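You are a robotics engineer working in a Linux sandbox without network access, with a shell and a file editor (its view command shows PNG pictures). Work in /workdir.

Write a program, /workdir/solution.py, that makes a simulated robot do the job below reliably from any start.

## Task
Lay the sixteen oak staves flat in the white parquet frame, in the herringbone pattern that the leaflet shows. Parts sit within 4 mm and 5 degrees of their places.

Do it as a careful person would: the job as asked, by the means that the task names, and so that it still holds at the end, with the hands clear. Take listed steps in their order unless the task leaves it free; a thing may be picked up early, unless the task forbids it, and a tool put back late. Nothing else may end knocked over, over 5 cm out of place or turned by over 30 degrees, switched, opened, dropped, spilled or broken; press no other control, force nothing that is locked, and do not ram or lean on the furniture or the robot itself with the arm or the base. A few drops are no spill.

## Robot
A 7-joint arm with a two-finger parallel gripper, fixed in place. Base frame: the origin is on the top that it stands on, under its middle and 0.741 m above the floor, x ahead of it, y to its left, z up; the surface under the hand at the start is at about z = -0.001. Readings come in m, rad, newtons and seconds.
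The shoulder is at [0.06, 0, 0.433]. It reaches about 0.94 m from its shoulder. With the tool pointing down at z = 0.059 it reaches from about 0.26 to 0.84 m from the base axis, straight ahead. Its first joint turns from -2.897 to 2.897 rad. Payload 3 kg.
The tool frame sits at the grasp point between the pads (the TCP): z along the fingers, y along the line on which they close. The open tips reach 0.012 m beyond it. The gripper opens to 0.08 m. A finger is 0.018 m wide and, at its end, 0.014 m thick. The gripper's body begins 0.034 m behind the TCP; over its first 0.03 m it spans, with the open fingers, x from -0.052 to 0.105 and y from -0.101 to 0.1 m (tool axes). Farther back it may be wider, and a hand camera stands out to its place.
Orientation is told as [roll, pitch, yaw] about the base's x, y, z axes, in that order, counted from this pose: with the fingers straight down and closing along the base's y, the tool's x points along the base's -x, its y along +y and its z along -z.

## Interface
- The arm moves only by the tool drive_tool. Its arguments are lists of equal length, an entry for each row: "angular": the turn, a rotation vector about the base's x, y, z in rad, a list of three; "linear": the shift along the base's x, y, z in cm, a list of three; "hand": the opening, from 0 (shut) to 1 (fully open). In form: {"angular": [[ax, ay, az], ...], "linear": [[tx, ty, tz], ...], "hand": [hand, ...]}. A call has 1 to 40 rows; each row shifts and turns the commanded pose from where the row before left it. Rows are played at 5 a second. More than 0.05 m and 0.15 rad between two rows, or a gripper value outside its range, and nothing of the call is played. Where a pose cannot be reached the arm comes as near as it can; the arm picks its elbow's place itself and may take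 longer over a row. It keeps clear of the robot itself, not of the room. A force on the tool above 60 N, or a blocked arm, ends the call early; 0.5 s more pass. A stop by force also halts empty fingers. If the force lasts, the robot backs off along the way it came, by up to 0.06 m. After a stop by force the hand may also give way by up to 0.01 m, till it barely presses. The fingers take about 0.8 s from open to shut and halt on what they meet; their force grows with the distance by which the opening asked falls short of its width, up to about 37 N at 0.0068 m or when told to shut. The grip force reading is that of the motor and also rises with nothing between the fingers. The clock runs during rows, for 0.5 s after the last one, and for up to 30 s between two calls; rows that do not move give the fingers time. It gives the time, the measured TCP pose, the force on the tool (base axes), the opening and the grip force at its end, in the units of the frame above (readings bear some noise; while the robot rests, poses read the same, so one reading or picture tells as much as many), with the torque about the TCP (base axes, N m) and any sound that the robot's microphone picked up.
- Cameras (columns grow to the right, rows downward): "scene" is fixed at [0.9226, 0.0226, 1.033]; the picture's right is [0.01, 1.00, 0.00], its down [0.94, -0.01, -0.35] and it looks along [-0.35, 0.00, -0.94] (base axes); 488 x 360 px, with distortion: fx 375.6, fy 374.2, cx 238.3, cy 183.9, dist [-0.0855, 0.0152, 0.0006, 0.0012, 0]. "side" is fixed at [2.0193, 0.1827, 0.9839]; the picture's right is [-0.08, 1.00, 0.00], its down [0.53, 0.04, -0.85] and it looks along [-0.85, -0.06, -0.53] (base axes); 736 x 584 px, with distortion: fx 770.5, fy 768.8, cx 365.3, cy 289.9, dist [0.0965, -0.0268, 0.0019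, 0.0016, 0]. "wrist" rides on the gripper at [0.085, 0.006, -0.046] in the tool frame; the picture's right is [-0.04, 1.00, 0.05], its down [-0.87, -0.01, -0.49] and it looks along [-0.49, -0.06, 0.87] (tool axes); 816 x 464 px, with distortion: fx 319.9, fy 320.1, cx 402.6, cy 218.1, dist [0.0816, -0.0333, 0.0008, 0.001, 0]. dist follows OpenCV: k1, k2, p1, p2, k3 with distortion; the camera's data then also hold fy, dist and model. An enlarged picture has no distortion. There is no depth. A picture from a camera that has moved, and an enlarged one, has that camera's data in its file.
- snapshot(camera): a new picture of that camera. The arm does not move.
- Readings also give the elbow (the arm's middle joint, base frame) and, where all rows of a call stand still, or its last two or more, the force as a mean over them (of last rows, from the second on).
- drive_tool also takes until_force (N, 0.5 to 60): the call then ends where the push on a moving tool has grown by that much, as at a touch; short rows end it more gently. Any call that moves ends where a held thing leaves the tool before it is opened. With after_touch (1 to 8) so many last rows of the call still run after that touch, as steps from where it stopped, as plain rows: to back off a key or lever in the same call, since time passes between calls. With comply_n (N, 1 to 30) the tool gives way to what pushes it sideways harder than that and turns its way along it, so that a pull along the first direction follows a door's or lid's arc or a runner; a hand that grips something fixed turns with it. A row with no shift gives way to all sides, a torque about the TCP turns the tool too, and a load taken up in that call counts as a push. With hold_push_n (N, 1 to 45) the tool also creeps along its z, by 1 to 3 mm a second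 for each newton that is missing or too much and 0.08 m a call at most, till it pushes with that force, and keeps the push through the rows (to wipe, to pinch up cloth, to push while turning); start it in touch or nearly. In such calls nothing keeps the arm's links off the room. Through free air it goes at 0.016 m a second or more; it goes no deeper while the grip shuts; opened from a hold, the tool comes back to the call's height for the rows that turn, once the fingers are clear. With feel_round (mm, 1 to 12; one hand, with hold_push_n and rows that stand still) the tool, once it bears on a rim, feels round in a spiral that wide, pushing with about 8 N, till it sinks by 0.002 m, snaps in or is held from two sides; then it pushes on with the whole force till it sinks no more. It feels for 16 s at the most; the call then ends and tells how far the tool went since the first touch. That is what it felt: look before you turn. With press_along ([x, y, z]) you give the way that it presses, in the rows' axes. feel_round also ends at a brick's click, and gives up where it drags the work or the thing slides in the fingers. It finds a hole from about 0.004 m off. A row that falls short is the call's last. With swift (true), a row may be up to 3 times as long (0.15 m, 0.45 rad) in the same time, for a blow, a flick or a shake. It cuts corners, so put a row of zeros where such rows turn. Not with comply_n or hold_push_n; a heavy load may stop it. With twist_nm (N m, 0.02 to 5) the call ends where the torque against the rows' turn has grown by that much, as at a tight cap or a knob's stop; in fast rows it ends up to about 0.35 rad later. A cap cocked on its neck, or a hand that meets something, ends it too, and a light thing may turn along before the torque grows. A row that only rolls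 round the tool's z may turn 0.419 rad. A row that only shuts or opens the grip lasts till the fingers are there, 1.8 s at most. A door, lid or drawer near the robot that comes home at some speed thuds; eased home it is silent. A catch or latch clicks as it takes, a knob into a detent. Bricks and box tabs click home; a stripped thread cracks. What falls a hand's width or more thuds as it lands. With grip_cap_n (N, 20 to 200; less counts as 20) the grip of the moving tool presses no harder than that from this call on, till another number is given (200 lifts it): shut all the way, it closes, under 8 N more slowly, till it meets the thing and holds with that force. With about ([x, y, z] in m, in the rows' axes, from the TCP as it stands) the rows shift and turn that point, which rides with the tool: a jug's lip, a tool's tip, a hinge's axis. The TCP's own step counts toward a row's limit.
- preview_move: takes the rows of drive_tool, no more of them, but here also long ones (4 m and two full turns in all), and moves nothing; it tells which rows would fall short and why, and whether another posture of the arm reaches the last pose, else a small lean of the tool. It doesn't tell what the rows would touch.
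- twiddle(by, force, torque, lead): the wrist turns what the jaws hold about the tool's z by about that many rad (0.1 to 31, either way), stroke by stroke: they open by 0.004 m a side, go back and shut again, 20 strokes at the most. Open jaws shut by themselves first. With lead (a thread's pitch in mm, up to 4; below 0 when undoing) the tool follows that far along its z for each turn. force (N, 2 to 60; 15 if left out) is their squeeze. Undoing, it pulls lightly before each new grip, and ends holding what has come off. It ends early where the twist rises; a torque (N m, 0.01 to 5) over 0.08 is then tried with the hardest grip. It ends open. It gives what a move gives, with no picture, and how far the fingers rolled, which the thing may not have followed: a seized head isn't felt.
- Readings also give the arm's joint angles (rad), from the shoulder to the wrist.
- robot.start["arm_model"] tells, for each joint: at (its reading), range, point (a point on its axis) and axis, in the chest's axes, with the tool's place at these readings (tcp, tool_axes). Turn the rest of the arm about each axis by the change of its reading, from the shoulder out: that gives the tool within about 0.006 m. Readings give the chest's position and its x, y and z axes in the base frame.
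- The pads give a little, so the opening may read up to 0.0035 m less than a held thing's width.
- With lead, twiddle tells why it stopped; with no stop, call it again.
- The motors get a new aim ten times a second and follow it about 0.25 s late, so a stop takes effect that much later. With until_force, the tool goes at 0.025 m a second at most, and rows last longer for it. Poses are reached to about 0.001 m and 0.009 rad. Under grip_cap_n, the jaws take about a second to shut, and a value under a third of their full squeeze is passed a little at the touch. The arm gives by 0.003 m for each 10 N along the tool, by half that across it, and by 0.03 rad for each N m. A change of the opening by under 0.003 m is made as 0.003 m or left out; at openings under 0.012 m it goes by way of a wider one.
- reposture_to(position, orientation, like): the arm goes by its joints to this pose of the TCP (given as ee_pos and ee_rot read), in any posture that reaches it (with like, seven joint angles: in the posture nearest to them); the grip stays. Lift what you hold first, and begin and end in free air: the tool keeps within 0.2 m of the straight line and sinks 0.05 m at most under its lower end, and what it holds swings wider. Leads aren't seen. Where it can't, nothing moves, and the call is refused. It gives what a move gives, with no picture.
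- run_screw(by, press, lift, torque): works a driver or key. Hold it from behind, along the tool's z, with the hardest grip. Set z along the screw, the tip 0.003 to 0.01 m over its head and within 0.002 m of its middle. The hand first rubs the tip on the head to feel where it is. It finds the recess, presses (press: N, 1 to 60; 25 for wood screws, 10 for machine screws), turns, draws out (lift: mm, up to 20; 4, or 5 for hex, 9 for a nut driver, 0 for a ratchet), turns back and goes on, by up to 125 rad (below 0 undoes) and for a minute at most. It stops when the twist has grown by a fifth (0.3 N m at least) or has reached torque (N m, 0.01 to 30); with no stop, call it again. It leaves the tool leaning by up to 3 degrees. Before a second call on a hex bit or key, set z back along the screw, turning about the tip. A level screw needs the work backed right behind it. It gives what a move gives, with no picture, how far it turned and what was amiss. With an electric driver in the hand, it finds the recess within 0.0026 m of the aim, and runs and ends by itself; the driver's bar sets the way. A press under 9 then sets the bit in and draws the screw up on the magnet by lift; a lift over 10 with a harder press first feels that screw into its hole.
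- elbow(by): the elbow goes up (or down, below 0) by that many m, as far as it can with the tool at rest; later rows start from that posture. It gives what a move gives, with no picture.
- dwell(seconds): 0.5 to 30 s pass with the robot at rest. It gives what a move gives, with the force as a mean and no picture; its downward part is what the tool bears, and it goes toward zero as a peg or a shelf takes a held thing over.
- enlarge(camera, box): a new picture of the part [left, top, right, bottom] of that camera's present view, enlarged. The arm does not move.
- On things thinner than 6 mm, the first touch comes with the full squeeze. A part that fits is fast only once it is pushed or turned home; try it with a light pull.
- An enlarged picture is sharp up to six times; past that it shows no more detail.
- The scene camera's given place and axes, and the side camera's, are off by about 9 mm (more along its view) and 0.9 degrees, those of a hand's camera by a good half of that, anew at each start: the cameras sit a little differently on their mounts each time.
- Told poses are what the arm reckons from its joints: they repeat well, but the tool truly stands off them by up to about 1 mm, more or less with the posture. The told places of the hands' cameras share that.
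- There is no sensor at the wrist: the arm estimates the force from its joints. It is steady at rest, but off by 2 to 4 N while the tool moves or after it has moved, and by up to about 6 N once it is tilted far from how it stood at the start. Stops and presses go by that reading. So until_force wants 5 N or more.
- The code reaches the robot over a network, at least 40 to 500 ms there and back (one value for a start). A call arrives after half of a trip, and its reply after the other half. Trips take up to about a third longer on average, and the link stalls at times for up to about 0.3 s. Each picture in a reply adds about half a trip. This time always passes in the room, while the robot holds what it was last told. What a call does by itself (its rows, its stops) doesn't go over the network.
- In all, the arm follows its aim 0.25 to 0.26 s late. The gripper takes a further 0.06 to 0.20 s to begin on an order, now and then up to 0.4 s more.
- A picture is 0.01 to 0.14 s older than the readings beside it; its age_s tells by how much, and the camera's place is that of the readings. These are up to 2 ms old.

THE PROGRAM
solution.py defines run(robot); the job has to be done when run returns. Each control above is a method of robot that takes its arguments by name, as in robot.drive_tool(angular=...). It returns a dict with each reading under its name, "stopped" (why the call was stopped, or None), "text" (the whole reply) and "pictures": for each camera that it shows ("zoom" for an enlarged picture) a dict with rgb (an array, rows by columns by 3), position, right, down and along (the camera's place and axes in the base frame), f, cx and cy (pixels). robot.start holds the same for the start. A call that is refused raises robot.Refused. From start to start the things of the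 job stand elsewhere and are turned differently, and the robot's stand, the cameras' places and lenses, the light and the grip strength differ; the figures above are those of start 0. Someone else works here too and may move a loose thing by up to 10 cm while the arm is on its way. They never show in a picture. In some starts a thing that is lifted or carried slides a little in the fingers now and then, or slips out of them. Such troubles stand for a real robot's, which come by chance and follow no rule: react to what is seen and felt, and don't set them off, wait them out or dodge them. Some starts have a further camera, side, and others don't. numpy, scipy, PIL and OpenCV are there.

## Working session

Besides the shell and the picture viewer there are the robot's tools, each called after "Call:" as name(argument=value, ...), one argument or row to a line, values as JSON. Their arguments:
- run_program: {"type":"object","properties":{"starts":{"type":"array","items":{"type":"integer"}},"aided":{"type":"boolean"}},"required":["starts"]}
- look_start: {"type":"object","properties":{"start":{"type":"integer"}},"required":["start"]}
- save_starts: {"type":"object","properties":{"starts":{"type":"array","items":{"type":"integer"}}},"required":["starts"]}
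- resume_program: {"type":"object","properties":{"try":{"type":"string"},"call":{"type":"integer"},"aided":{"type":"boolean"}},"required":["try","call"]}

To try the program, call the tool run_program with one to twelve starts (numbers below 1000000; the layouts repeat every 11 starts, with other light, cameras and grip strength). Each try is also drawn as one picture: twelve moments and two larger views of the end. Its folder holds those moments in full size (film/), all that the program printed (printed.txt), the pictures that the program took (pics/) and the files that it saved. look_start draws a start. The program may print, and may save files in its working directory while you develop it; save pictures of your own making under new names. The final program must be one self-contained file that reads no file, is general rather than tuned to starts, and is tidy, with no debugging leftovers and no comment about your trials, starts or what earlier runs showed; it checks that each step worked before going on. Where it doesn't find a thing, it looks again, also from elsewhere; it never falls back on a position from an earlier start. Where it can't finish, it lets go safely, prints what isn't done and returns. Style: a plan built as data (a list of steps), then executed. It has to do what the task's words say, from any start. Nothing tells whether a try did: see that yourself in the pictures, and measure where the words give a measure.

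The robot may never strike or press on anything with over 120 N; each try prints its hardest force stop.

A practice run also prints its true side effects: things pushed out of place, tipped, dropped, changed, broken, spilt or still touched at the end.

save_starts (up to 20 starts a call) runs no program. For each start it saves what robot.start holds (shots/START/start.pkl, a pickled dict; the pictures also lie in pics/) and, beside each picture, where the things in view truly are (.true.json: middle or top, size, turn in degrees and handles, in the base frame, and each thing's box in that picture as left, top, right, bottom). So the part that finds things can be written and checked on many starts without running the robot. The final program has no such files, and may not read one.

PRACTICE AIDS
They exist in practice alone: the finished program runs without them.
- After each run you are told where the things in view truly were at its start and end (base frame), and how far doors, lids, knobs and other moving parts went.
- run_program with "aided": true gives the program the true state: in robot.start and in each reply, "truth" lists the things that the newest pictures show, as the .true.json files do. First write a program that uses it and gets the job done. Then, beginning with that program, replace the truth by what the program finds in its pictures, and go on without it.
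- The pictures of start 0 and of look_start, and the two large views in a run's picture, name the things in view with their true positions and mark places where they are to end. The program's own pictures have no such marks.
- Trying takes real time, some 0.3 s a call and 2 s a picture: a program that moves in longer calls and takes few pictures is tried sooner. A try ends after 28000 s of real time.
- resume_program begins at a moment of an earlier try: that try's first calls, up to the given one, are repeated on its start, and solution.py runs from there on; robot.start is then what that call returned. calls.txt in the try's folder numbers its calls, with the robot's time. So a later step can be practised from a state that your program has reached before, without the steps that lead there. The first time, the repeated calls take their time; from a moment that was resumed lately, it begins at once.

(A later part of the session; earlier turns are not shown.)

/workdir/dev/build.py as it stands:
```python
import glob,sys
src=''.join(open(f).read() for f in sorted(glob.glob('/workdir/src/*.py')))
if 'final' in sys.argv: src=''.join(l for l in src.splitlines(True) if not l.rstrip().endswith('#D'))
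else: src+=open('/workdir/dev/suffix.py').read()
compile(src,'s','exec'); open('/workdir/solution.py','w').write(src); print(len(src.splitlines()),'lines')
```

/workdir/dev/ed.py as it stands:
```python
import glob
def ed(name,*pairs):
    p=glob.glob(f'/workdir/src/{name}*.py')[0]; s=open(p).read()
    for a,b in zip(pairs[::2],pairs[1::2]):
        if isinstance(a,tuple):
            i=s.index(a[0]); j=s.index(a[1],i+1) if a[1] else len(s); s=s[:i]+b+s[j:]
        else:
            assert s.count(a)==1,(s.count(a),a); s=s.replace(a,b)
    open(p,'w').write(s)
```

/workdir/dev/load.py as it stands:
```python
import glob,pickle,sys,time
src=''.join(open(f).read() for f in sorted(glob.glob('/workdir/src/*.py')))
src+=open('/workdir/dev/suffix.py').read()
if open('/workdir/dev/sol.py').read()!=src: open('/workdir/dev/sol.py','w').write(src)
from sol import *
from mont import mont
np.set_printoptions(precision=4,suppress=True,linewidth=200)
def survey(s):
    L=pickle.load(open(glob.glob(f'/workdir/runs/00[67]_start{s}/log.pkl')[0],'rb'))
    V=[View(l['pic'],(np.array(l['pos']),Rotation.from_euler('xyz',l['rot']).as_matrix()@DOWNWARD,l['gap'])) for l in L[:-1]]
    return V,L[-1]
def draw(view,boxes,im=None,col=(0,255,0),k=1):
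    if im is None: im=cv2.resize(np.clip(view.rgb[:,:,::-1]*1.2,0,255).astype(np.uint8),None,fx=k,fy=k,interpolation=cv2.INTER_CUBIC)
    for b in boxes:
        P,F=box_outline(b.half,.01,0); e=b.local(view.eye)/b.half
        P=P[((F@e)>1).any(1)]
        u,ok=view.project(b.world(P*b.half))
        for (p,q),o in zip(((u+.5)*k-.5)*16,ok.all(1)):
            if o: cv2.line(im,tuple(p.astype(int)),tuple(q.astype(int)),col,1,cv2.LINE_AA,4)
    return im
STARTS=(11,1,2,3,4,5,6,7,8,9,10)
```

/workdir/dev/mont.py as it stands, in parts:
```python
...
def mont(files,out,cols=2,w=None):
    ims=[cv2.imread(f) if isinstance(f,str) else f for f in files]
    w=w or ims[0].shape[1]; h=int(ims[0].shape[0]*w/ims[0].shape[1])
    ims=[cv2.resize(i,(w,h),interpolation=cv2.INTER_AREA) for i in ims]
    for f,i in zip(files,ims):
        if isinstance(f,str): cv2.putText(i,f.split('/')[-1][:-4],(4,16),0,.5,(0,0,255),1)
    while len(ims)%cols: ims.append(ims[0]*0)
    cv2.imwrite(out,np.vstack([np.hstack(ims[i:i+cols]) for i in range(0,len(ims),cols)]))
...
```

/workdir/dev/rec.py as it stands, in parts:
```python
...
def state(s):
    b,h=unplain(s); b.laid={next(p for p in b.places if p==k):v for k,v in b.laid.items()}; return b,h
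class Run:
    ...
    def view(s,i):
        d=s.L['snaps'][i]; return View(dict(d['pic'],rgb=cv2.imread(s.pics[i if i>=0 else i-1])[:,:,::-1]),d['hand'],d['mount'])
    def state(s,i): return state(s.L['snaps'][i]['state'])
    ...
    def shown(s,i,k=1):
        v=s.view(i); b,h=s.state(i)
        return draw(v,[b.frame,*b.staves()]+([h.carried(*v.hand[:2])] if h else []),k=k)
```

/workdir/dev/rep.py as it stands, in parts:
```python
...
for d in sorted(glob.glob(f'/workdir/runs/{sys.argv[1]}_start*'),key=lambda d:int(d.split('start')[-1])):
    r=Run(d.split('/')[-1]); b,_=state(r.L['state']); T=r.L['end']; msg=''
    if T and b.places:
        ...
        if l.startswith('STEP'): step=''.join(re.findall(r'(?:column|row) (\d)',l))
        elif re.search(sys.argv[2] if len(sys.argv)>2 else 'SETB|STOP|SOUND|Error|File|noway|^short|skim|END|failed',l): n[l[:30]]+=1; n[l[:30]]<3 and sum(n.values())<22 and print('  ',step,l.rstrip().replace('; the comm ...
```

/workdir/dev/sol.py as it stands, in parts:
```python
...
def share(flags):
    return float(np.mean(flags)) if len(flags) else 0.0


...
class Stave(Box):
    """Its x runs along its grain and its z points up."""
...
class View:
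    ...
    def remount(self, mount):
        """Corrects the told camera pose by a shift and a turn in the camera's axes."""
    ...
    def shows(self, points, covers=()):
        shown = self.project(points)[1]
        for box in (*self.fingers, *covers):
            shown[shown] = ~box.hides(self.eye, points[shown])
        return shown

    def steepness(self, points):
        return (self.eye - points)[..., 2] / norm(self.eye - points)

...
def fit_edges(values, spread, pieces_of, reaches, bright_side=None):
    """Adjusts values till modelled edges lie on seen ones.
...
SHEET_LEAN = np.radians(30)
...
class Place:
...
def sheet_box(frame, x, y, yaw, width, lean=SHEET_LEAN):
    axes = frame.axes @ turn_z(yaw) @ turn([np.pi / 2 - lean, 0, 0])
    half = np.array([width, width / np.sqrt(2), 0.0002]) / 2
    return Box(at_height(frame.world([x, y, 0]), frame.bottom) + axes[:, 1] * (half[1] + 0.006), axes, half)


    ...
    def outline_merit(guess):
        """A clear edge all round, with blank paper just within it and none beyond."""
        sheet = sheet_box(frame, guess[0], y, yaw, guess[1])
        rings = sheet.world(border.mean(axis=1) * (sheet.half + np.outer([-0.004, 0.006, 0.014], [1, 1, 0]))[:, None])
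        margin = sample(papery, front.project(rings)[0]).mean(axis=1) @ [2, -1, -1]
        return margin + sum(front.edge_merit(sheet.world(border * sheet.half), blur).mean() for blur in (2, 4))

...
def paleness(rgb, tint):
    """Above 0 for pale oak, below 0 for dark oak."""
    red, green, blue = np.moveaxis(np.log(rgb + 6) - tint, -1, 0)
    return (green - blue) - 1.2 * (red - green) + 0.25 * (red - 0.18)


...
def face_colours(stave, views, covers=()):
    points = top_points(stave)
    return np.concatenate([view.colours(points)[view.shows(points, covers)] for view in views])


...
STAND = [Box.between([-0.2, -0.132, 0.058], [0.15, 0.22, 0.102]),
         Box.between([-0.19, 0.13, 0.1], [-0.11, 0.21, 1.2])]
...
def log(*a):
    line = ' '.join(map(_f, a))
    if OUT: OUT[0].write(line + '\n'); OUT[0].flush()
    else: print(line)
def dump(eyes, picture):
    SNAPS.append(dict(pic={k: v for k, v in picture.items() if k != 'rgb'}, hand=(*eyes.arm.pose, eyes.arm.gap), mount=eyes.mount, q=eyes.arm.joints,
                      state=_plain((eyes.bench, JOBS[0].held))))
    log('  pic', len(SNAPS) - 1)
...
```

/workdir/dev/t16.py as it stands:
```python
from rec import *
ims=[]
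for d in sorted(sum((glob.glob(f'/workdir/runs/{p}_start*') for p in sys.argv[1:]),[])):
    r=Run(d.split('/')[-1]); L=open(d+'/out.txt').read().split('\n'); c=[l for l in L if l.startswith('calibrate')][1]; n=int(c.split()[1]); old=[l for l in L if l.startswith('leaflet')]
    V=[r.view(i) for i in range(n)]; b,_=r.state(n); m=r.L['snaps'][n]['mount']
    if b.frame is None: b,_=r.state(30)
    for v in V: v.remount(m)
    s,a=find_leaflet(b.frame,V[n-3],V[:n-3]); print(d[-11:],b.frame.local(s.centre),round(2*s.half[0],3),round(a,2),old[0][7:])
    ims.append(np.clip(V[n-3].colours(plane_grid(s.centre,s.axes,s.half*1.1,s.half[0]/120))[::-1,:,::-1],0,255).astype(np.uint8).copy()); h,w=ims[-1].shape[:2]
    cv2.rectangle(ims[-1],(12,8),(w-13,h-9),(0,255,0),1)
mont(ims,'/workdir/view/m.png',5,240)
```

View /workdir/view/m.png

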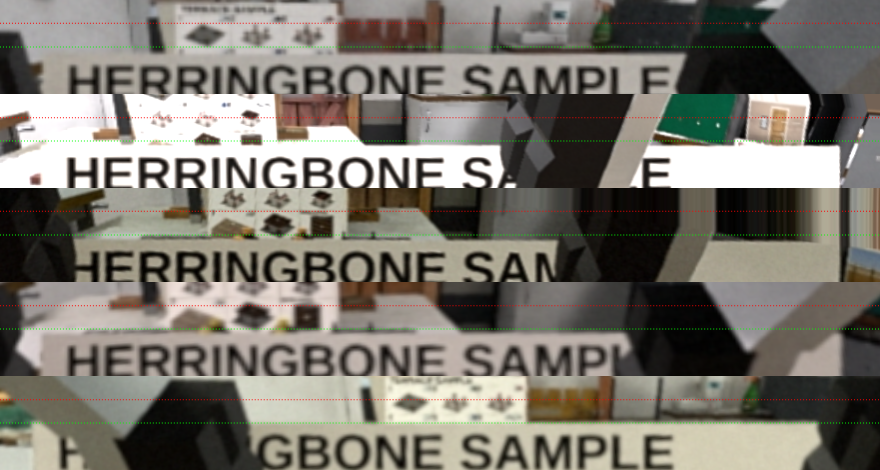

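```bash
cd /workdir/dev && cat > e1.py <<'E'
from ed import ed
ed('c_','width / np.sqrt(2)','width * SHEET_SHAPE','SHEET_LEAN = np.radians(30)\n','SHEET_LEAN = np.radians(30)\nSHEET_SHAPE = 5 / 7\n',
'[0.321, -0.203, 0.0]','[0.321, -0.206, 0.0]',
'sheet = sheet_box(frame, guess[0], y, yaw, guess[1])','sheet = sheet_box(frame, *guess)',
('    x, width = max(itertools','    def pieces_of'),'''    rough = max(itertools.product(np.arange(-0.14, 0.14, 0.003), [y], [yaw], np.arange(0.37, 0.48, 0.004)),
                key=outline_merit)

''',
('    fits = [fit_edges','    return sheet_box(frame, *values)'),'''    guesses = [np.add(rough, [side * wider / 2, farther, turned, wider])
               for side, wider in ((0, 0), (-1, 0.012), (1, 0.012), (0, 0.02))
               for farther, turned in ((0, 0), (-0.012, 0), (0.012, 0), (0, -0.06), (0, 0.06))]
    fits = [fit_edges([*guess, SHEET_LEAN], [0.012, 0.012, 0.05, 0.015, 0.005], pieces_of,
                      (0.016, 0.012, 0.006, 0.003, 0.002), sheet_box(frame, *rough).centre) for guess in guesses]
    values, agree = max(fits, key=lambda fit: outline_merit(fit[0]) + share(fit[1]))
''')
E
python3 e1.py; sed -i 's/mont(ims,.*/mont(ims,"\/workdir\/view\/m.png",5,264)/' t16.py; time python3 t16.py 014 015
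```

```text
/014_start0 [0.0086 0.2512 0.1344] 0.454 0.98  [0.009 0.250 0.133] 0.948
/014_start2 [0.0715 0.3177 0.1188] 0.407 0.98  [0.071 0.316 0.118] 0.934
/014_start5 [0.0257 0.2422 0.1138] 0.392 0.92  [0.026 0.244 0.112] 0.851
/014_start6 [0.0349 0.235  0.1197] 0.408 0.98  [0.035 0.234 0.119] 0.896
/014_start7 [0.0734 0.2586 0.1183] 0.403 0.97  [0.089 0.247 0.122] 0.164
/014_start9 [0.0941 0.2477 0.1211] 0.414 0.98  [0.094 0.247 0.120] 0.924
/015_start0 [0.0088 0.2514 0.1343] 0.454 0.98  [0.003 0.249 0.130] 0.983
015_start12 [0.0708 0.2516 0.1209] 0.414 0.99  [0.071 0.250 0.120] 0.914
015_start14 [0.0404 0.3099 0.1147] 0.394 0.96  [0.040 0.309 0.114] 0.876
015_start15 [0.0055 0.2642 0.1305] 0.443 0.97  [-0.011 0.257 0.119] 0.845
015_start19 [-0.0474  0.2355  0.1196] 0.411 0.88  [-0.047 0.238 0.117] 0.813
015_start21 [-0.0373  0.2232  0.1183] 0.403 0.9  [-0.037 0.224 0.117] 0.864
/015_start5 [0.0263 0.2416 0.1136] 0.391 0.88  [0.027 0.243 0.112] 0.837
real	0m46.205s
user	0m45.949s
sys	0m0.251s
```

View /workdir/view/m.png

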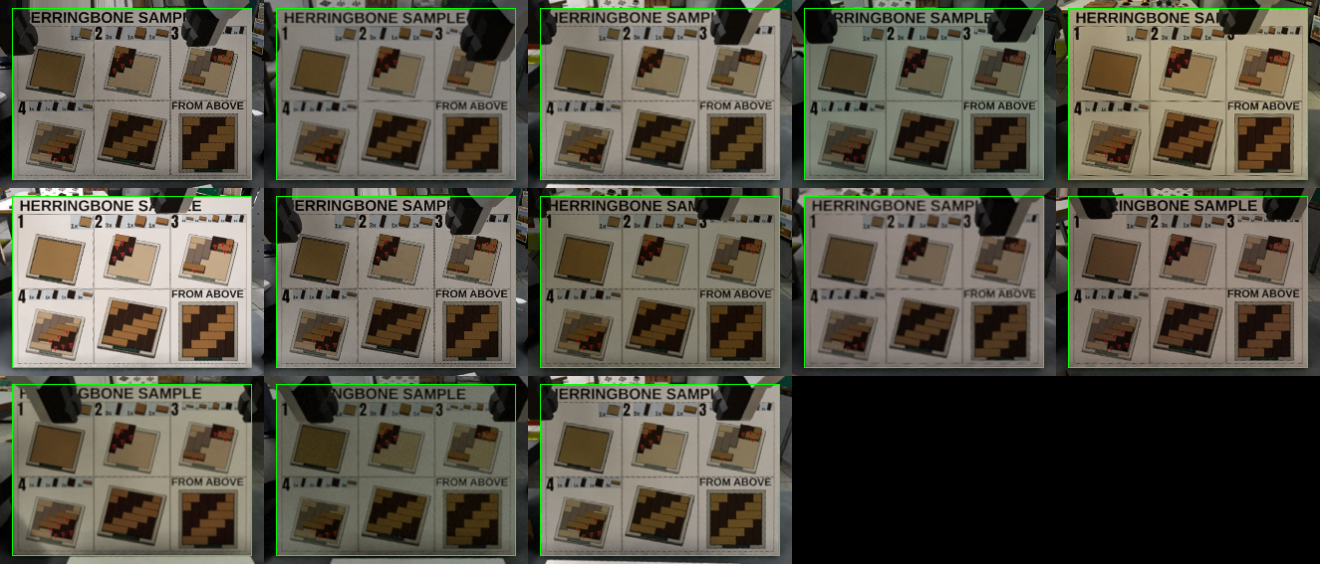

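```bash
cd /workdir && cp -r src src_017 && python3 dev/build.py && cd dev && timeout 500 python3 t7.py 5 1 10
```

```text
2218 lines
5: [1 0.19,-0.00 NONE 23s] [1 0.06,-0.15 >0.01,-0.12 a -1.92,-0.90,-0.31 9s] d 
1: [1 0.17,0.14 >0.10,-0.06 a -0.14,-0.90,0.51 21s] d [1 0.17,-0.05 >0.12,-0.09 a 3.16,0.58,-0.01 11s] d 
10: d d d d d d d 
```

Call:
run_program(
  starts=[15,21,24,28,29,31,33,38],
  aided=true,
)

```text
start 15: the program ran to its end; ended at 979 s after 494 calls; force stops 0; side effects: none; picture: runs/017_start15/film.png
truly, at the start (base frame, m): parquet frame middle [0.522, 0.12, 0.007], turned 44.0 degrees; short pale stave middle [0.761, 0.368, 0.006], turned 127.0 degrees; square pale stave middle [0.628, 0.429, 0.006], turned 111.0 degrees; long dark stave middle [0.305, -0.253, 0.006], turned 118.0 degrees; long dark stave middle [0.825, 0.203, 0.006], turned 134.0 degrees; long dark stave middle [0.85, 0.262, 0.006], turned 136.0 degrees; short dark stave middle [0.712, 0.3, 0.006], turned 102.0 degrees; square dark stave middle [0.271, 0.076, 0.006], turned 162.0 degrees; square pale stave middle [0.183, 0.0, 0.006], turned 110.0 degrees; short pale stave middle [0.268, -0.121, 0.006], turned 132.0 degrees; long pale stave middle [0.442, -0.117, 0.006], turned 121.0 degrees; long pale stave middle [0.399, -0.16, 0.006], turned 127.0 degrees; long pale stave middle [0.74, 0.158, 0.006], turned 119.0 degrees; long pale stave middle [0.607, 0.321, 0.006], turned -28.0 degrees; square dark stave middle [0.664, 0.364, 0.006], turned 122.0 degrees; short dark stave middle [0.319, -0.076, 0.006], turned 122.0 degrees
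truly, at the end (base frame, m): parquet frame middle [0.521, 0.122, 0.007], turned 43.0 degrees; short pale stave middle [0.538, 0.219, 0.018], turned 43.0 degrees; square pale stave middle [0.407, 0.097, 0.018], turned 44.0 degrees; long dark stave middle [0.463, 0.096, 0.018], turned 133.0 degrees; long dark stave middle [0.465, 0.152, 0.018], turned 133.0 degrees; long dark stave middle [0.632, 0.147, 0.018], turned 134.0 degrees; short dark stave middle [0.48, 0.193, 0.018], turned 134.0 degrees; square dark stave middle [0.601, 0.063, 0.018], turned 133.0 degrees; square pale stave middle [0.524, 0.263, 0.018], turned -137.0 degrees; short pale stave middle [0.394, 0.139, 0.018], turned 43.0 degrees; long pale stave middle [0.547, 0.121, 0.018], turned 43.0 degrees; long pale stave middle [0.545, 0.065, 0.018], turned 43.0 degrees; long pale stave middle [0.545, 0.009, 0.018], turned 43.0 degrees; long pale stave middle [0.549, 0.177, 0.018], turned 43.0 degrees; square dark stave middle [0.495, 0.234, 0.018], turned 134.0 degrees; short dark stave middle [0.617, 0.104, 0.018], turned 133.0 degrees
16 of 16 staves are laid and checked.

start 21: the program ran to its end; ended at 1465 s after 677 calls; force stops 0; side effects: none; picture: runs/017_start21/film.png
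truly, at the start (base frame, m): parquet frame middle [0.494, 0.127, 0.009], turned 45.0 degrees; short pale stave middle [0.256, -0.115, 0.008], turned 115.0 degrees; square pale stave middle [0.615, 0.44, 0.008], turned 141.0 degrees; long dark stave middle [0.723, 0.158, 0.008], turned 148.0 degrees; long dark stave middle [0.765, 0.22, 0.008], turned 131.0 degrees; long dark stave middle [0.817, 0.291, 0.008], turned 138.0 degrees; short dark stave middle [0.666, 0.327, 0.008], turned 139.0 degrees; square dark stave middle [0.552, 0.412, 0.008], turned 159.0 degrees; square pale stave middle [0.21, -0.033, 0.008], turned 120.0 degrees; short pale stave middle [0.729, 0.391, 0.008], turned 144.0 degrees; long pale stave middle [0.427, -0.089, 0.008], turned 132.0 degrees; long pale stave middle [0.359, -0.158, 0.008], turned 140.0 degrees; long pale stave middle [0.309, -0.254, 0.008], turned 134.0 degrees; long pale stave middle [0.342, 0.009, 0.008], turned 135.0 degrees; square dark stave middle [0.192, 0.028, 0.008], turned 111.0 degrees; short dark stave middle [0.301, -0.054, 0.008], turned 145.0 degrees
truly, at the end (base frame, m): parquet frame middle [0.488, 0.124, 0.009], turned 46.0 degrees; short pale stave middle [0.499, 0.219, 0.02], turned 46.0 degrees; square pale stave middle [0.379, 0.095, 0.02], turned -134.0 degrees; long dark stave middle [0.432, 0.149, 0.02], turned 136.0 degrees; long dark stave middle [0.434, 0.041, 0.02], turned 136.0 degrees; long dark stave middle [0.595, 0.152, 0.02], turned 136.0 degrees; short dark stave middle [0.582, 0.11, 0.02], turned 136.0 degrees; square dark stave middle [0.569, 0.07, 0.02], turned 136.0 degrees; square pale stave middle [0.485, 0.259, 0.02], turned -134.0 degrees; short pale stave middle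 [0.365, 0.135, 0.02], turned 46.0 degrees; long pale stave middle [0.513, 0.124, 0.02], turned 46.0 degrees; long pale stave middle [0.513, 0.179, 0.02], turned -134.0 degrees; long pale stave middle [0.514, 0.07, 0.02], turned 46.0 degrees; long pale stave middle [0.516, 0.015, 0.02], turned 46.0 degrees; square dark stave middle [0.458, 0.231, 0.02], turned 136.0 degrees; short dark stave middle [0.445, 0.191, 0.02], turned 136.0 degrees
While trying to lay the short pale stave at column 1, row 6: the arm was stopped on its way.
While trying to lay the square dark stave at column 5, row 6: the arm was stopped on its way.
16 of 16 staves are laid and checked.

start 24: the program ran to its end; ended at 1430 s after 605 calls; force stops 0; side effects: none; picture: runs/017_start24/film.png
truly, at the start (base frame, m): parquet frame middle [0.526, 0.134, 0.003], turned 52.0 degrees; short pale stave middle [0.328, -0.059, 0.002], turned 144.0 degrees; square pale stave middle [0.243, 0.127, 0.002], turned 159.0 degrees; long dark stave middle [0.26, -0.206, 0.002], turned 130.0 degrees; long dark stave middle [0.353, 0.029, 0.002], turned 129.0 degrees; long dark stave middle [0.743, 0.431, 0.002], turned 129.0 degrees; short dark stave middle [0.744, 0.281, 0.002], turned -26.0 degrees; square dark stave middle [0.533, 0.429, 0.002], turned 130.0 degrees; square pale stave middle [0.195, -0.113, 0.002], turned 119.0 degrees; short pale stave middle [0.273, -0.113, 0.002], turned 129.0 degrees; long pale stave middle [0.472, -0.103, 0.002], turned 153.0 degrees; long pale stave middle [0.432, -0.152, 0.002], turned 152.0 degrees; long pale stave middle [0.674, 0.381, 0.002], turned -24.0 degrees; long pale stave middle [0.699, 0.239, 0.002], turned 154.0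 degrees; square dark stave middle [0.558, 0.498, 0.002], turned 127.0 degrees; short dark stave middle [0.824, 0.332, 0.002], turned 126.0 degrees
truly, at the end (base frame, m): parquet frame middle [0.525, 0.134, 0.003], turned 52.0 degrees; short pale stave middle [0.526, 0.235, 0.014], turned -127.0 degrees; square pale stave middle [0.507, 0.276, 0.014], turned -128.0 degrees; long dark stave middle [0.464, 0.155, 0.014], turned 142.0 degrees; long dark stave middle [0.478, 0.043, 0.014], turned 142.0 degrees; long dark stave middle [0.636, 0.178, 0.014], turned 142.0 degrees; short dark stave middle [0.627, 0.132, 0.014], turned -38.0 degrees; square dark stave middle [0.618, 0.087, 0.014], turned 142.0 degrees; square pale stave middle [0.414, 0.092, 0.014], turned -128.0 degrees; short pale stave middle [0.395, 0.132, 0.014], turned 52.0 degrees; long pale stave middle [0.553, 0.136, 0.014], turned -127.0 degrees; long pale stave middle [0.561, 0.08, 0.014], turned -128.0 degrees; long pale stave middle [0.568, 0.024, 0.014], turned 52.0 degrees; long pale stave middle [0.545, 0.195, 0.014], turned -127.0 degrees; square dark stave middle [0.482, 0.244, 0.014], turned 141.0 degrees; short dark stave middle [0.473, 0.2, 0.014], turned 142.0 degrees
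While trying to lay the square dark stave at column 5, row 6: the frame does not seem to be where it was.
16 of 16 staves are laid and checked.

start 28: the program ran to its end; ended at 1002 s after 519 calls; force stops 0; side effects: none; picture: runs/017_start28/film.png
truly, at the start (base frame, m): parquet frame middle [0.463, 0.108, 0.01], turned 48.0 degrees; short pale stave middle [0.309, -0.107, 0.009], turned 140.0 degrees; square pale stave middle [0.582, 0.401, 0.009], turned 166.0 degrees; long dark stave middle [0.296, 0.012, 0.009], turned -47.0 degrees; long dark stave middle [0.802, 0.195, 0.009], turned 140.0 degrees; long dark stave middle [0.391, -0.195, 0.009], turned 127.0 degrees; short dark stave middle [0.324, -0.262, 0.009], turned -39.0 degrees; square dark stave middle [0.209, 0.02, 0.009], turned 147.0 degrees; square pale stave middle [0.586, 0.49, 0.009], turned 112.0 degrees; short pale stave middle [0.253, -0.194, 0.009], turned 133.0 degrees; long pale stave middle [0.75, 0.154, 0.009], turned 134.0 degrees; long pale stave middle [0.554, 0.283, 0.009], turned -43.0 degrees; long pale stave middle [0.651, 0.295, 0.009], turned -45.0 degrees; long pale stave middle [0.437, -0.133, 0.009], turned -45.0 degrees; square dark stave middle [0.171, -0.085, 0.009], turned 131.0 degrees; short dark stave middle [0.728, 0.36, 0.009], turned 128.0 degrees
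truly, at the end (base frame, m): parquet frame middle [0.463, 0.108, 0.01], turned 48.0 degrees; short pale stave middle [0.47, 0.203, 0.021], turned -132.0 degrees; square pale stave middle [0.354, 0.076, 0.021], turned 48.0 degrees; long dark stave middle [0.408, 0.078, 0.021], turned -42.0 degrees; long dark stave middle [0.411, 0.025, 0.021], turned 138.0 degrees; long dark stave middle [0.406, 0.132, 0.021], turned 138.0 degrees; short dark stave middle [0.557, 0.098, 0.021], turned -43.0 degrees; square dark stave middle [0.429, 0.214, 0.021], turned 138.0 degrees; square pale stave middle [0.455, 0.243, 0.021], turned 48.0 degrees; short pale stave middle [0.339, 0.116, 0.021], turned 48.0 degrees; long pale stave middle [0.495, 0.0, 0.021], turned 48.0 degrees; long pale stave middle [0.491, 0.055, 0.021], turned -132.0 degrees; long pale stave middle [0.486, 0.165, 0.021], turned -132.0 degrees; long pale stave middle [0.488, 0.109, 0.021], turned -132.0 degrees; square dark stave middle [0.545, 0.057, 0.021], turned 138.0 degrees; short dark stave middle [0.417, 0.173, 0.021], turned 138.0 degrees
While trying to lay the short dark stave at column 5, row 1: there is no room to grip the short dark stave.
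16 of 16 staves are laid and checked.

start 29: the program ran to its end; ended at 1073 s after 516 calls; force stops 0; side effects: none; picture: runs/017_start29/film.png
truly, at the start (base frame, m): parquet frame middle [0.459, 0.179, 0.005], turned 58.0 degrees; short pale stave middle [0.28, -0.013, 0.004], turned 130.0 degrees; square pale stave middle [0.211, 0.111, 0.004], turned 149.0 degrees; long dark stave middle [0.309, 0.075, 0.004], turned 144.0 degrees; long dark stave middle [0.261, -0.192, 0.004], turned 133.0 degrees; long dark stave middle [0.693, 0.238, 0.004], turned -57.0 degrees; short dark stave middle [0.615, 0.408, 0.004], turned 157.0 degrees; square dark stave middle [0.506, 0.529, 0.004], turned 144.0 degrees; square pale stave middle [0.536, 0.473, 0.004], turned 134.0 degrees; short pale stave middle [0.283, -0.105, 0.004], turned 124.0 degrees; long pale stave middle [0.426, -0.039, 0.004], turned 129.0 degrees; long pale stave middle [0.381, -0.094, 0.004], turned 131.0 degrees; long pale stave middle [0.739, 0.341, 0.004], turned 123.0 degrees; long pale stave middle [0.788, 0.397, 0.004], turned -64.0 degrees; square dark stave middle [0.19, -0.058, 0.004], turned 140.0 degrees; short dark stave middle [0.679, 0.457, 0.004], turned 167.0 degrees
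truly, at the end (base frame, m): parquet frame middle [0.455, 0.18, 0.005], turned 57.0 degrees; short pale stave middle [0.447, 0.274, 0.015], turned 58.0 degrees; square pale stave middle [0.426, 0.309, 0.015], turned -122.0 degrees; long dark stave middle [0.396, 0.194, 0.015], turned 147.0 degrees; long dark stave middle [0.552, 0.228, 0.015], turned 147.0 degrees; long dark stave middle [0.419, 0.091, 0.015], turned -32.0 degrees; short dark stave middle [0.4, 0.235, 0.015], turned 148.0 degrees; square dark stave middle [0.405, 0.276, 0.015], turned 148.0 degrees; square pale stave middle [0.356, 0.131, 0.015], turned 57.0 degrees; short pale stave middle [0.335, 0.167, 0.015], turned 57.0 degrees; long pale stave middle [0.479, 0.186, 0.015], turned 58.0 degrees; long pale stave middle [0.468, 0.238, 0.015], turned 58.0 degrees; long pale stave middle [0.504, 0.081, 0.015], turned 57.0 degrees; long pale stave middle [0.491, 0.134, 0.015], turned -123.0 degrees; square dark stave middle [0.543, 0.145, 0.015], turned 147.0 degrees; short dark stave middle [0.546, 0.187, 0.015], turned 147.0 degrees
16 of 16 staves are laid and checked.

start 31: the simulator could not run this start; take another

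start 33: the program ran to its end; ended at 1393 s after 565 calls; force stops 1, the hardest at 60 N; side effects: none; picture: runs/017_start33/film.png
truly, at the start (base frame, m): parquet frame middle [0.51, 0.067, 0.01], turned 50.0 degrees; short pale stave middle [0.293, -0.107, 0.01], turned 131.0 degrees; square pale stave middle [0.223, -0.038, 0.01], turned 132.0 degrees; long dark stave middle [0.57, 0.234, 0.01], turned 142.0 degrees; long dark stave middle [0.802, 0.146, 0.01], turned 136.0 degrees; long dark stave middle [0.844, 0.215, 0.01], turned 155.0 degrees; short dark stave middle [0.39, -0.211, 0.01], turned -55.0 degrees; square dark stave middle [0.582, 0.4, 0.01], turned 144.0 degrees; square pale stave middle [0.171, -0.076, 0.01], turned 137.0 degrees; short pale stave middle [0.232, -0.161, 0.01], turned 99.0 degrees; long pale stave middle [0.448, -0.182, 0.01], turned 110.0 degrees; long pale stave middle [0.696, 0.253, 0.01], turned -30.0 degrees; long pale stave middle [0.724, 0.122, 0.01], turned -68.0 degrees; long pale stave middle [0.334, -0.013, 0.01], turned 127.0 degrees; square dark stave middle [0.657, 0.457, 0.01], turned 154.0 degrees; short dark stave middle [0.701, 0.338, 0.01], turned 148.0 degrees
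truly, at the end (base frame, m): parquet frame middle [0.509, 0.068, 0.01], turned 49.0 degrees; short pale stave middle [0.39, 0.071, 0.021], turned 49.0 degrees; square pale stave middle [0.406, 0.034, 0.021], turned -131.0 degrees; long dark stave middle [0.454, 0.089, 0.021], turned 139.0 degrees; long dark stave middle [0.458, 0.037, 0.021], turned -41.0 degrees; long dark stave middle [0.61, 0.103, 0.021], turned 140.0 degrees; short dark stave middle [0.6, 0.063, 0.021], turned -41.0 degrees; square dark stave middle [0.591, 0.022, 0.021], turned 139.0 degrees; square pale stave middle [0.499, 0.199, 0.021], turned -130.0 degrees; short pale stave middle [0.515, 0.161, 0.021], turned 50.0 degrees; long pale stave middle [0.538, 0.018, 0.021], turned 49.0 degrees; long pale stave middle [0.534, 0.07, 0.021], turned 50.0 degrees; long pale stave middle [0.531, 0.123, 0.021], turned -130.0 degrees; long pale stave middle [0.543, -0.035, 0.021], turned 49.0 degrees; square dark stave middle [0.474, 0.169, 0.021], turned 140.0 degrees; short dark stave middle [0.464, 0.129, 0.021], turned 140.0 degrees
While trying to lay the long dark stave at column 1, row 2: the arm was stopped on its way.
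16 of 16 staves are laid and checked.

start 38: the program ran to its end; ended at 2311 s after 755 calls; force stops 0; side effects: none; picture: runs/017_start38/film.png
truly, at the start (base frame, m): parquet frame middle [0.414, -0.203, 0.004], turned 2.0 degrees; short pale stave middle [0.148, -0.239, 0.003], turned 97.0 degrees; square pale stave middle [0.184, -0.004, 0.003], turned 120.0 degrees; long dark stave middle [0.771, -0.353, 0.003], turned -91.0 degrees; long dark stave middle [0.693, -0.243, 0.003], turned 92.0 degrees; long dark stave middle [0.036, -0.389, 0.003], turned 80.0 degrees; short dark stave middle [0.045, -0.268, 0.003], turned 83.0 degrees; square dark stave middle [0.056, -0.144, 0.003], turned 80.0 degrees; square pale stave middle [0.695, -0.115, 0.003], turned 77.0 degrees; short pale stave middle [0.681, -0.37, 0.003], turned 104.0 degrees; long pale stave middle [0.228, -0.386, 0.003], turned 89.0 degrees; long pale stave middle [0.14, -0.385, 0.003], turned 76.0 degrees; long pale stave middle [0.605, -0.38, 0.003], turned -84.0 degrees; long pale stave middle [0.206, -0.205, 0.003], turned 99.0 degrees; square dark stave middle [0.776, -0.069, 0.003], turned 83.0 degrees; short dark stave middle [0.764, -0.2, 0.003], turned 81.0 degrees
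truly, at the end (base frame, m): parquet frame middle [0.414, -0.203, 0.004], turned 2.0 degrees; short pale stave middle [0.148, -0.239, 0.003], turned 97.0 degrees; square pale stave middle [0.184, -0.004, 0.003], turned 120.0 degrees; long dark stave middle [0.771, -0.353, 0.003], turned -91.0 degrees; long dark stave middle [0.693, -0.243, 0.003], turned 92.0 degrees; long dark stave middle [0.036, -0.389, 0.003], turned 80.0 degrees; short dark stave middle [0.045, -0.268, 0.003], turned 83.0 degrees; square dark stave middle [0.056, -0.144, 0.003], turned 80.0 degrees; square pale stave middle [0.695, -0.115, 0.003], turned 77.0 degrees; short pale stave middle [0.681, -0.37, 0.003], turned 104.0 degrees; long pale stave middle [0.228, -0.386, 0.003], turned 89.0 degrees; long pale stave middle [0.14, -0.385, 0.003], turned 76.0 degrees; long pale stave middle [0.605, -0.38, 0.003], turned -84.0 degrees; long pale stave middle [0.206, -0.205, 0.003], turned 99.0 degrees; square dark stave middle [0.776, -0.069, 0.003], turned 83.0 degrees; short dark stave middle [0.764, -0.2, 0.003], turned 81.0 degrees
While trying to find the staves: not found: square pale stave.
While trying to find the staves: not found: square pale stave.
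While trying to find the staves: not found: square pale stave.
While trying to find the staves: not found: square pale stave.
While trying to find the staves: not found: square pale stave.
While trying to find the staves: not found: square pale stave.
While trying to find the staves: not found: square pale stave.
While trying to find the staves: not found: square pale stave.
Not done: find the staves.
0 of 16 staves are laid and checked.
```

```bash
cd /workdir/dev && ls ../runs/017_start31 2>&1 | head -5; sed -i "s/^    r=Run(d.split('\/')\[-1\]); b,_/    if not glob.glob(d+'\/log.pkl'): continue\n    r=Run(d.split('\/')[-1]); b,_/" rep.py; python3 rep.py 017 'SETB|STOP|Error|File|noway|FELL|failed|stray|SLIPPED|DOUBT|park' | cut -c1-170; grep stock ../runs/017_start38/out.txt | head -8; cat > t17.py <<'E'
from rec import *
r=Run(sys.argv[1]); ims=[]
for i in map(int,sys.argv[2:]):
    ims.append(r.shown(i))
mont(ims,'/workdir/view/m.png',2,640)
E
python3 - <<'E'
from rec import *
r=Run('017_start38'); b,_=r.state(20); p=np.array([[.184,-.004,.014]])
print([(i,round(float(v.steepness(p)[0]),2)) for i in range(55) for v in [r.view(i)] if v.shows(p,[b.sheet,*STAND])[0]])
E
```

```text
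ls: cannot access '../runs/017_start31': No such file or directory
== 017_start15 laid 16 ok 15/15 worst 2.4 frame moved 2
== 017_start21 laid 16 ok 15/15 worst 2.4 frame moved 7
   16 STOP stopped in row 15: the held thing left the tool [0.389 0.127 0.067] [0.4 0.6 0.1 2.6 1.1 -0.1 -1.3] [1.9 1.6 0.5]
   16 SETBACK the arm was stopped on its way 98.7 13 stopped in row 15: the held thing left the tool
   16  stray short pale stave [0.450 0.176 0.019] 0.438 0.00598 False 0.814
   16  park [0.621 -0.000 0.009] False
   56 STOP stopped in row 5: the held thing left the tool [0.488 0.267 0.068] [0.3 0.7 0.2 2.2 -0.6 0.3 -1.5] [0.2 1.2 2.4]
   56 SETBACK the arm was stopped on its way 509 41 stopped in row 5: the held thing left the tool
   56  stray square dark stave [0.532 0.361 0.008] 0.0259 0.0241 False 0.985
== 017_start24 laid 16 ok 15/15 worst 1.7 frame moved 1
   56 SETBACK the frame does not seem to be where it was 827 47 None
    DOUBT square dark stave at column 4, row 1 None
== 017_start28 laid 16 ok 15/15 worst 2.4 frame moved 0
   51 SETBACK there is no room to grip the short dark stave 849 65 None
    DOUBT square dark stave at column 5, row 6 0.0038
== 017_start29 laid 16 ok 15/15 worst 2.4 frame moved 4
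    DOUBT square dark stave at column 4, row 1 None
== 017_start33 laid 16 ok 15/15 worst 1.7 frame moved 1
   15 STOP stopped in row 5: the force on the tool passed its limit at 60 N (the readings are from after the stop) [0.218 -0.040 0.035] [-0.8 0.7 0.2 2.8 -1.5 0.3 -2.2] [
   15  stray square pale stave [0.222 -0.037 0.011] 0.736 0.0241 False 0.99
   15  SLIPPED [0.390 0.002]
   12 STOP stopped in row 12: the held thing left the tool [0.509 0.005 0.068] [0.0 0.6 -0.0 2.5 0.0 0.1 -2.4] [-0.3 0.9 1.7]
   12 SETBACK the arm was stopped on its way 389 26 stopped in row 12: the held thing left the tool
   12  stray long dark stave [0.579 0.043 0.027] 2.39 0.124 False 0.905
   12  park [0.667 -0.026 0.010] False
    DOUBT square dark stave at column 4, row 1 None
== 017_start38 laid 0 ok 0/15 worst 0.0 frame moved 0
     stray square pale stave [0.149 -0.254 0.040] 0.142 0.0186 True 0.345
     stray square pale stave [0.608 -0.310 0.025] 0.0183 0.33 True 0.368
     stray square pale stave [0.200 -0.157 0.038] 0.145 0.048 True 0.433
     stray square pale stave [0.695 -0.113 0.004] 1.34 0.0303 False 0.97
     stray square pale stave [0.330 -0.327 0.030] 0.0232 0.0442 False 0.211
     stray square pale stave [0.544 -0.317 0.037] 0.855 1.22 True 0.295
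    SETBACK not found: square pale stave 356 47 None
     stray square pale stave [0.149 -0.255 0.040] 0.0998 0.0885 True 0.334
     stray square pale stave [0.675 -0.320 0.024] 0.191 0.279 True 0.304
     stray square pale stave [0.200 -0.157 0.038] -3.01 0.0498 True 0.476
     stray square pale stave [0.696 -0.114 0.004] 1.34 0.0459 False 0.909
    SETBACK not found: square pale stave 634 83 None
     stray square pale stave [0.158 -0.257 0.033] 1.71 0.0196 True 0.345
     stray square pale stave [0.607 -0.310 0.022] 0.0366 0.288 True 0.344
     stray square pale stave [0.330 -0.328 0.033] 0.00932 0.139 False 0.224
     stray square pale stave [0.676 -0.351 0.040] 1.8 0.151 True 0.258
  stock square dark stave [0.184 -0.004 0.004] 0.649
  stock short dark stave [-0.108 -0.261 0.004] 0.501
  stock long dark stave [-0.117 -0.253 0.004] 0.443
  stock square dark stave [0.184 -0.003 0.004] 0.759
  stock square dark stave [0.184 -0.003 0.004] 0.8
  stock short dark stave [-0.108 -0.260 0.004] 0.501
  stock short dark stave [-0.108 -0.260 0.004] 0.513
  stock short dark stave [-0.108 -0.261 0.004] 0.506
[(0, 0.93), (1, 0.92), (7, 0.66), (12, 0.76), (13, 0.49), (17, 0.89), (18, 1.0), (19, 0.75), (24, 0.79), (30, 0.52), (31, 0.54), (33, 0.58), (34, 0.61), (36, 0.66), (37, 0.71), (39, 0.67), (40, 0.68), (41, 0.95), (42, 0.83), (43, 0.57), (48, 0.76), (49, 0.49), (53, 0.89), (54, 1.0)]
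```

```bash
cd /workdir/dev && cat > t19.py <<'E'
from rec import *
D=[]
for d in sorted(sum((glob.glob(f'/workdir/runs/{p}_start*') for p in ('011','014','015','017')),[])):
    r=Run(d.split('/')[-1]); n=int([l for l in open(d+'/out.txt') if l.startswith('calibrate')][1].split()[1]); k=n if r.state(n)[0].tint is not None else 30
    s=int(d.split('start')[-1])
    if s in [x[0] for x in D]: continue
    b,_=r.state(k); V=[r.view(i) for i in range(n)]
    for v in V: v.remount(r.L['snaps'][k]['mount'])
    P={True:[],False:[]}
    for t in r.start['truth']:
        if 'stave' in t['name']:
            st=Stave(np.array(t['centre']),np.eye(3),np.array([.014,.014,.011])); c=face_colours(st,[v for v in V if v.steepness(st.centre)>.45],[b.sheet,*STAND,b.frame])
            if len(c): P['pale' in t['name']].append(np.median(paleness(c,b.tint))); D.append((s,'pale' in t['name'],np.median(np.log(c+6)-b.tint,axis=0),np.median(c,axis=0),b.tint))
    print(s,'dark %.2f %.2f pale %.2f %.2f'%(min(P[False]),max(P[False]),min(P[True]),max(P[True])),(np.exp(b.tint)-6).round())
pickle.dump(D,open('colours.pkl','wb'))
E
python3 t19.py; python3 t17.py 017_start38 1 4
```

```text
0 dark -0.24 -0.11 pale 0.23 0.34 [79. 82. 85.]
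1 dark -0.74 -0.22 pale 0.09 0.19 [80. 87. 87.]
2 dark -0.27 -0.19 pale 0.06 0.16 [70. 72. 74.]
3 dark -0.49 -0.23 pale 0.14 0.21 [109.  98.  97.]
4 dark -0.14 -0.04 pale 0.36 0.44 [73. 76. 73.]
5 dark -0.19 -0.10 pale 0.17 0.34 [84. 88. 91.]
6 dark -0.27 -0.08 pale 0.18 0.32 [61. 72. 69.]
7 dark -0.25 -0.12 pale 0.19 0.30 [91. 92. 79.]
9 dark -0.18 -0.12 pale 0.27 0.34 [127. 130. 138.]
12 dark -0.62 -0.16 pale 0.27 0.37 [74. 77. 74.]
14 dark -0.51 -0.17 pale 0.17 0.26 [81. 80. 84.]
15 dark -0.12 -0.01 pale 0.35 0.41 [71. 70. 69.]
19 dark -0.21 -0.12 pale 0.23 0.30 [75. 78. 74.]
21 dark -0.14 -0.03 pale 0.32 0.37 [65. 69. 67.]
24 dark -0.21 -0.07 pale 0.35 0.43 [81. 84. 83.]
28 dark -0.34 -0.18 pale 0.16 0.26 [89. 96. 99.]
29 dark -0.33 -0.19 pale 0.04 0.19 [83. 83. 95.]
33 dark -0.25 -0.17 pale 0.17 0.28 [97. 96. 96.]
38 dark -0.32 -0.17 pale -0.10 0.22 [80. 78. 76.]
```

View /workdir/view/m.png

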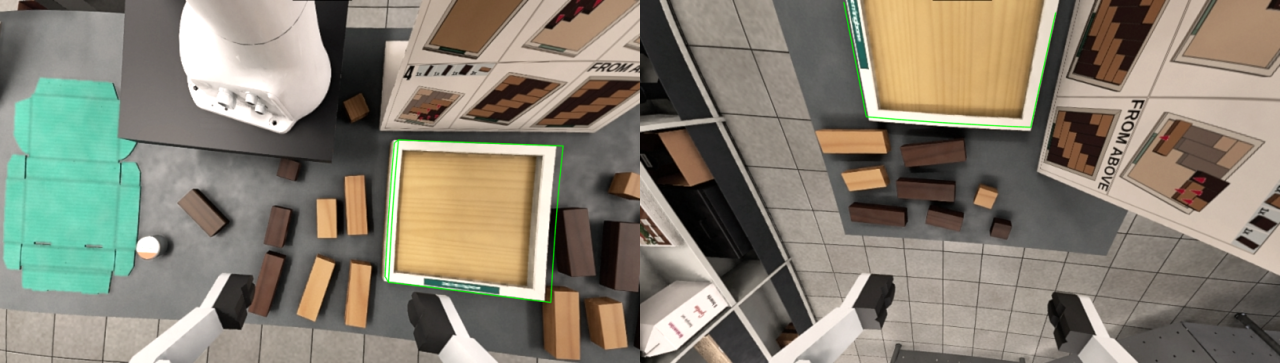

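```bash
cd /workdir/dev && python3 - <<'E'
import pickle,numpy as np,itertools
D=pickle.load(open('colours.pkl','rb')); S=np.array([d[0] for d in D]); Y=np.array([d[1] for d in D]); C=np.array([d[3] for d in D]); T=np.exp([d[4] for d in D])-6
np.set_printoptions(precision=2,suppress=True,linewidth=200)
for off in (2,6,15,30):
  X=np.log(C+off)-np.log(T+off); F=np.c_[X[:,1]-X[:,2],X[:,0]-X[:,1],X[:,0]]; R=[]
  for a,c in itertools.product(np.arange(-1.5,1.5,.1),np.arange(-.1,.5,.025)):
    p=F@[1,a,c]; sep=np.median(p[Y])-np.median(p[~Y]); g=(p[Y].min()-p[~Y].max())/sep
    m=[]
    for s in set(S):
        hi,lo=p[(S==s)&Y],p[(S==s)&~Y]; mid=(np.median(hi)+np.median(lo))/2; m.append(min(hi.min()-mid,mid-lo.max())/(np.median(hi)-mid))
    R.append((g,min(m),a,c,p[~Y].max(),np.median(p[~Y]),np.median(p[Y]),p[Y].min()))
  R=np.array(R); print(off,R[R[:,0].argmax()],R[R[:,1].argmax()])
E
```

```text
2 [ 0.18  0.3  -0.4   0.3   0.21  0.05  0.52  0.29] [ 0.08  0.55 -0.6   0.17  0.17  0.02  0.4   0.2 ]
6 [0.18 0.22 0.   0.37 0.29 0.13 0.63 0.38] [ 0.04  0.53 -0.5   0.15  0.18  0.04  0.39  0.2 ]
15 [0.18 0.16 0.   0.3  0.24 0.12 0.54 0.32] [-0.01  0.52 -0.4   0.1   0.18  0.06  0.34  0.18]
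30 [0.12 0.05 0.2  0.27 0.25 0.13 0.5  0.29] [-0.03  0.52 -0.2   0.07  0.18  0.08  0.33  0.17]
```

```bash
cd /workdir/dev && grep -B6 -A14 'limit at 60' ../runs/017_start33/out.txt | grep -v 'pic\|grain' | sed 's/; the commanded pose is now the measured one//; s/(the readings are from after the stop)//' | cut -c1-200; echo; grep -h 'stroke' ../runs/017_start*/out.txt | awk '{print $2,$3,$4,$5,$6,$7}' | awk '{n++; if ($0~/stopped/) s++; if ($1=="False") f++} END {print n,s,f}'; grep 'stroke\| drag' ../runs/017_start21/out.txt | cut -c1-110 | head -24; grep -B4 -A5 'does not seem' ../runs/017_start24/out.txt | grep -v ' see' | cut -c1-120; grep -n ' frame' ../runs/017_start21/out.txt | awk -F'[][]' '{split($2,a," "); if (a[1]^2+a[2]^2>2) print}'
```

```text
STEP lay the square pale stave at column 1, row 5 135 23
 see square pale stave [-0.621 0.039 0.000] [0.000 -0.000 0.857] 0.864 1
 see square pale stave [-0.617 0.028 0.000] [0.0 -0.0 1.2] 0.955 1
 see square pale stave [-0.617 0.026 0.000] [0.0 -0.0 1.2] 0.955 1
STOP stopped in row 5: the force on the tool passed its limit at 60 N  [0.218 -0.040 0.035] [-0.8 0.7 0.2 2.8 -1.5 0.3 -2.2] [-2.5 0.6 1.6]
  stroke True 0.452 [-2.5 0.6 1.6] stopped in row 5: 
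  stroke True -2.65 [-2.0 2.4 1.4] 
  stroke False -7.85 [-1.1 0.9 2.3] 
 drag square pale stave [0.223 -0.037 0.010] [0.066 -0.075 -0.000] [3.2 0.4 0.0]
 frame [0.333 0.096 -0.035] -0.0999 23/23 54/54
 stray square pale stave [0.222 -0.037 0.011] 0.736 0.0241 False 0.99
  stock short dark stave [0.137 0.097 0.010] 0.32
 SLIPPED [0.390 0.002]
 see square pale stave [-0.073 0.343 -0.000] [-0.0 0.0 0.9] 0.909 1

108 4 3
  stroke True -0.275 [1.1 1.6 6.4] 
 drag short pale stave [0.379 0.130 0.020] [-0.010 0.008 -0.000] [0.388 -0.000 0.000]
  stroke True -0.277 [2.7 -0.5 4.5] 
 drag short pale stave [0.372 0.135 0.020] [-0.004 0.003 -0.000] [0.146 -0.000 0.000]
  stroke True -0.275 [4.9 0.4 5.4] 
 drag long dark stave [0.439 0.041 0.020] [-0.003 0.001 -0.000] [0.108 -0.000 0.000]
  stroke True -0.337 [-2.0 1.6 3.9] 
  stroke True -0.337 [-0.1 1.3 5.4] 
 drag square dark stave [0.551 0.410 0.009] [0.008 -0.049 0.000] [2.8 0.1 0.0]
  stroke True -0.447 [-2.1 2.3 5.7] 
  stroke True -0.547 [-0.5 0.2 5.9] 
  stroke True -0.647 [-1.2 2.0 6.6] 
 drag square dark stave [0.191 0.027 0.009] [0.074 -0.012 -0.000] [-0.835 -0.803 -0.460]
  stroke True -0.0305 [-0.1 0.5 1.1] stopped in row 8: 
  stroke True -2.03 [0.9 0.6 1.9] 
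  stroke False -8.03 [0.6 0.7 1.6] 
 drag square dark stave [0.256 0.011 0.009] [0.063 -0.049 0.000] [-0.661 -0.266 -0.000]
  stroke True -0.271 [-3.5 2.0 5.0] 
  stroke True -0.0708 [-0.5 1.1 0.9] 
  stroke False -8.57 [-0.7 1.9 2.1] 
 drag square dark stave [0.256 0.013 0.009] [0.062 -0.050 0.000] [-0.389 -0.381 -0.004]
  stroke True 0.0601 [-1.6 2.8 5.8] 
  stroke True -0.34 [-0.6 2.7 6.2] 
 drag square dark stave [0.267 -0.000 0.009] [0.040 -0.051 0.000] [0.026 -0.306 0.002]
  stroke True 0.176 [1.5 -0.5 4.2] 
 drag square dark stave [0.484 0.247 0.014] [-0.003 -0.002 0.000] [0.528 -0.000 0.000]
  pic 46
 frame [-0.4 1.0 -0.0] 0.0543 6/6 1/14
  pic 47
  pic 48
  pic 49
 frame [-0.127 -0.273 -0.017] 0.0542 130/130 89/89
  pic 50
47: frame [-2.2 0.7 0.0] -0.109 11/11 10/10
91: frame [-1.5 1.8 -0.3] -0.518 23/23 6/7
108: frame [-1.3 -0.9 -0.6] 0.263 22/22 5/5
```

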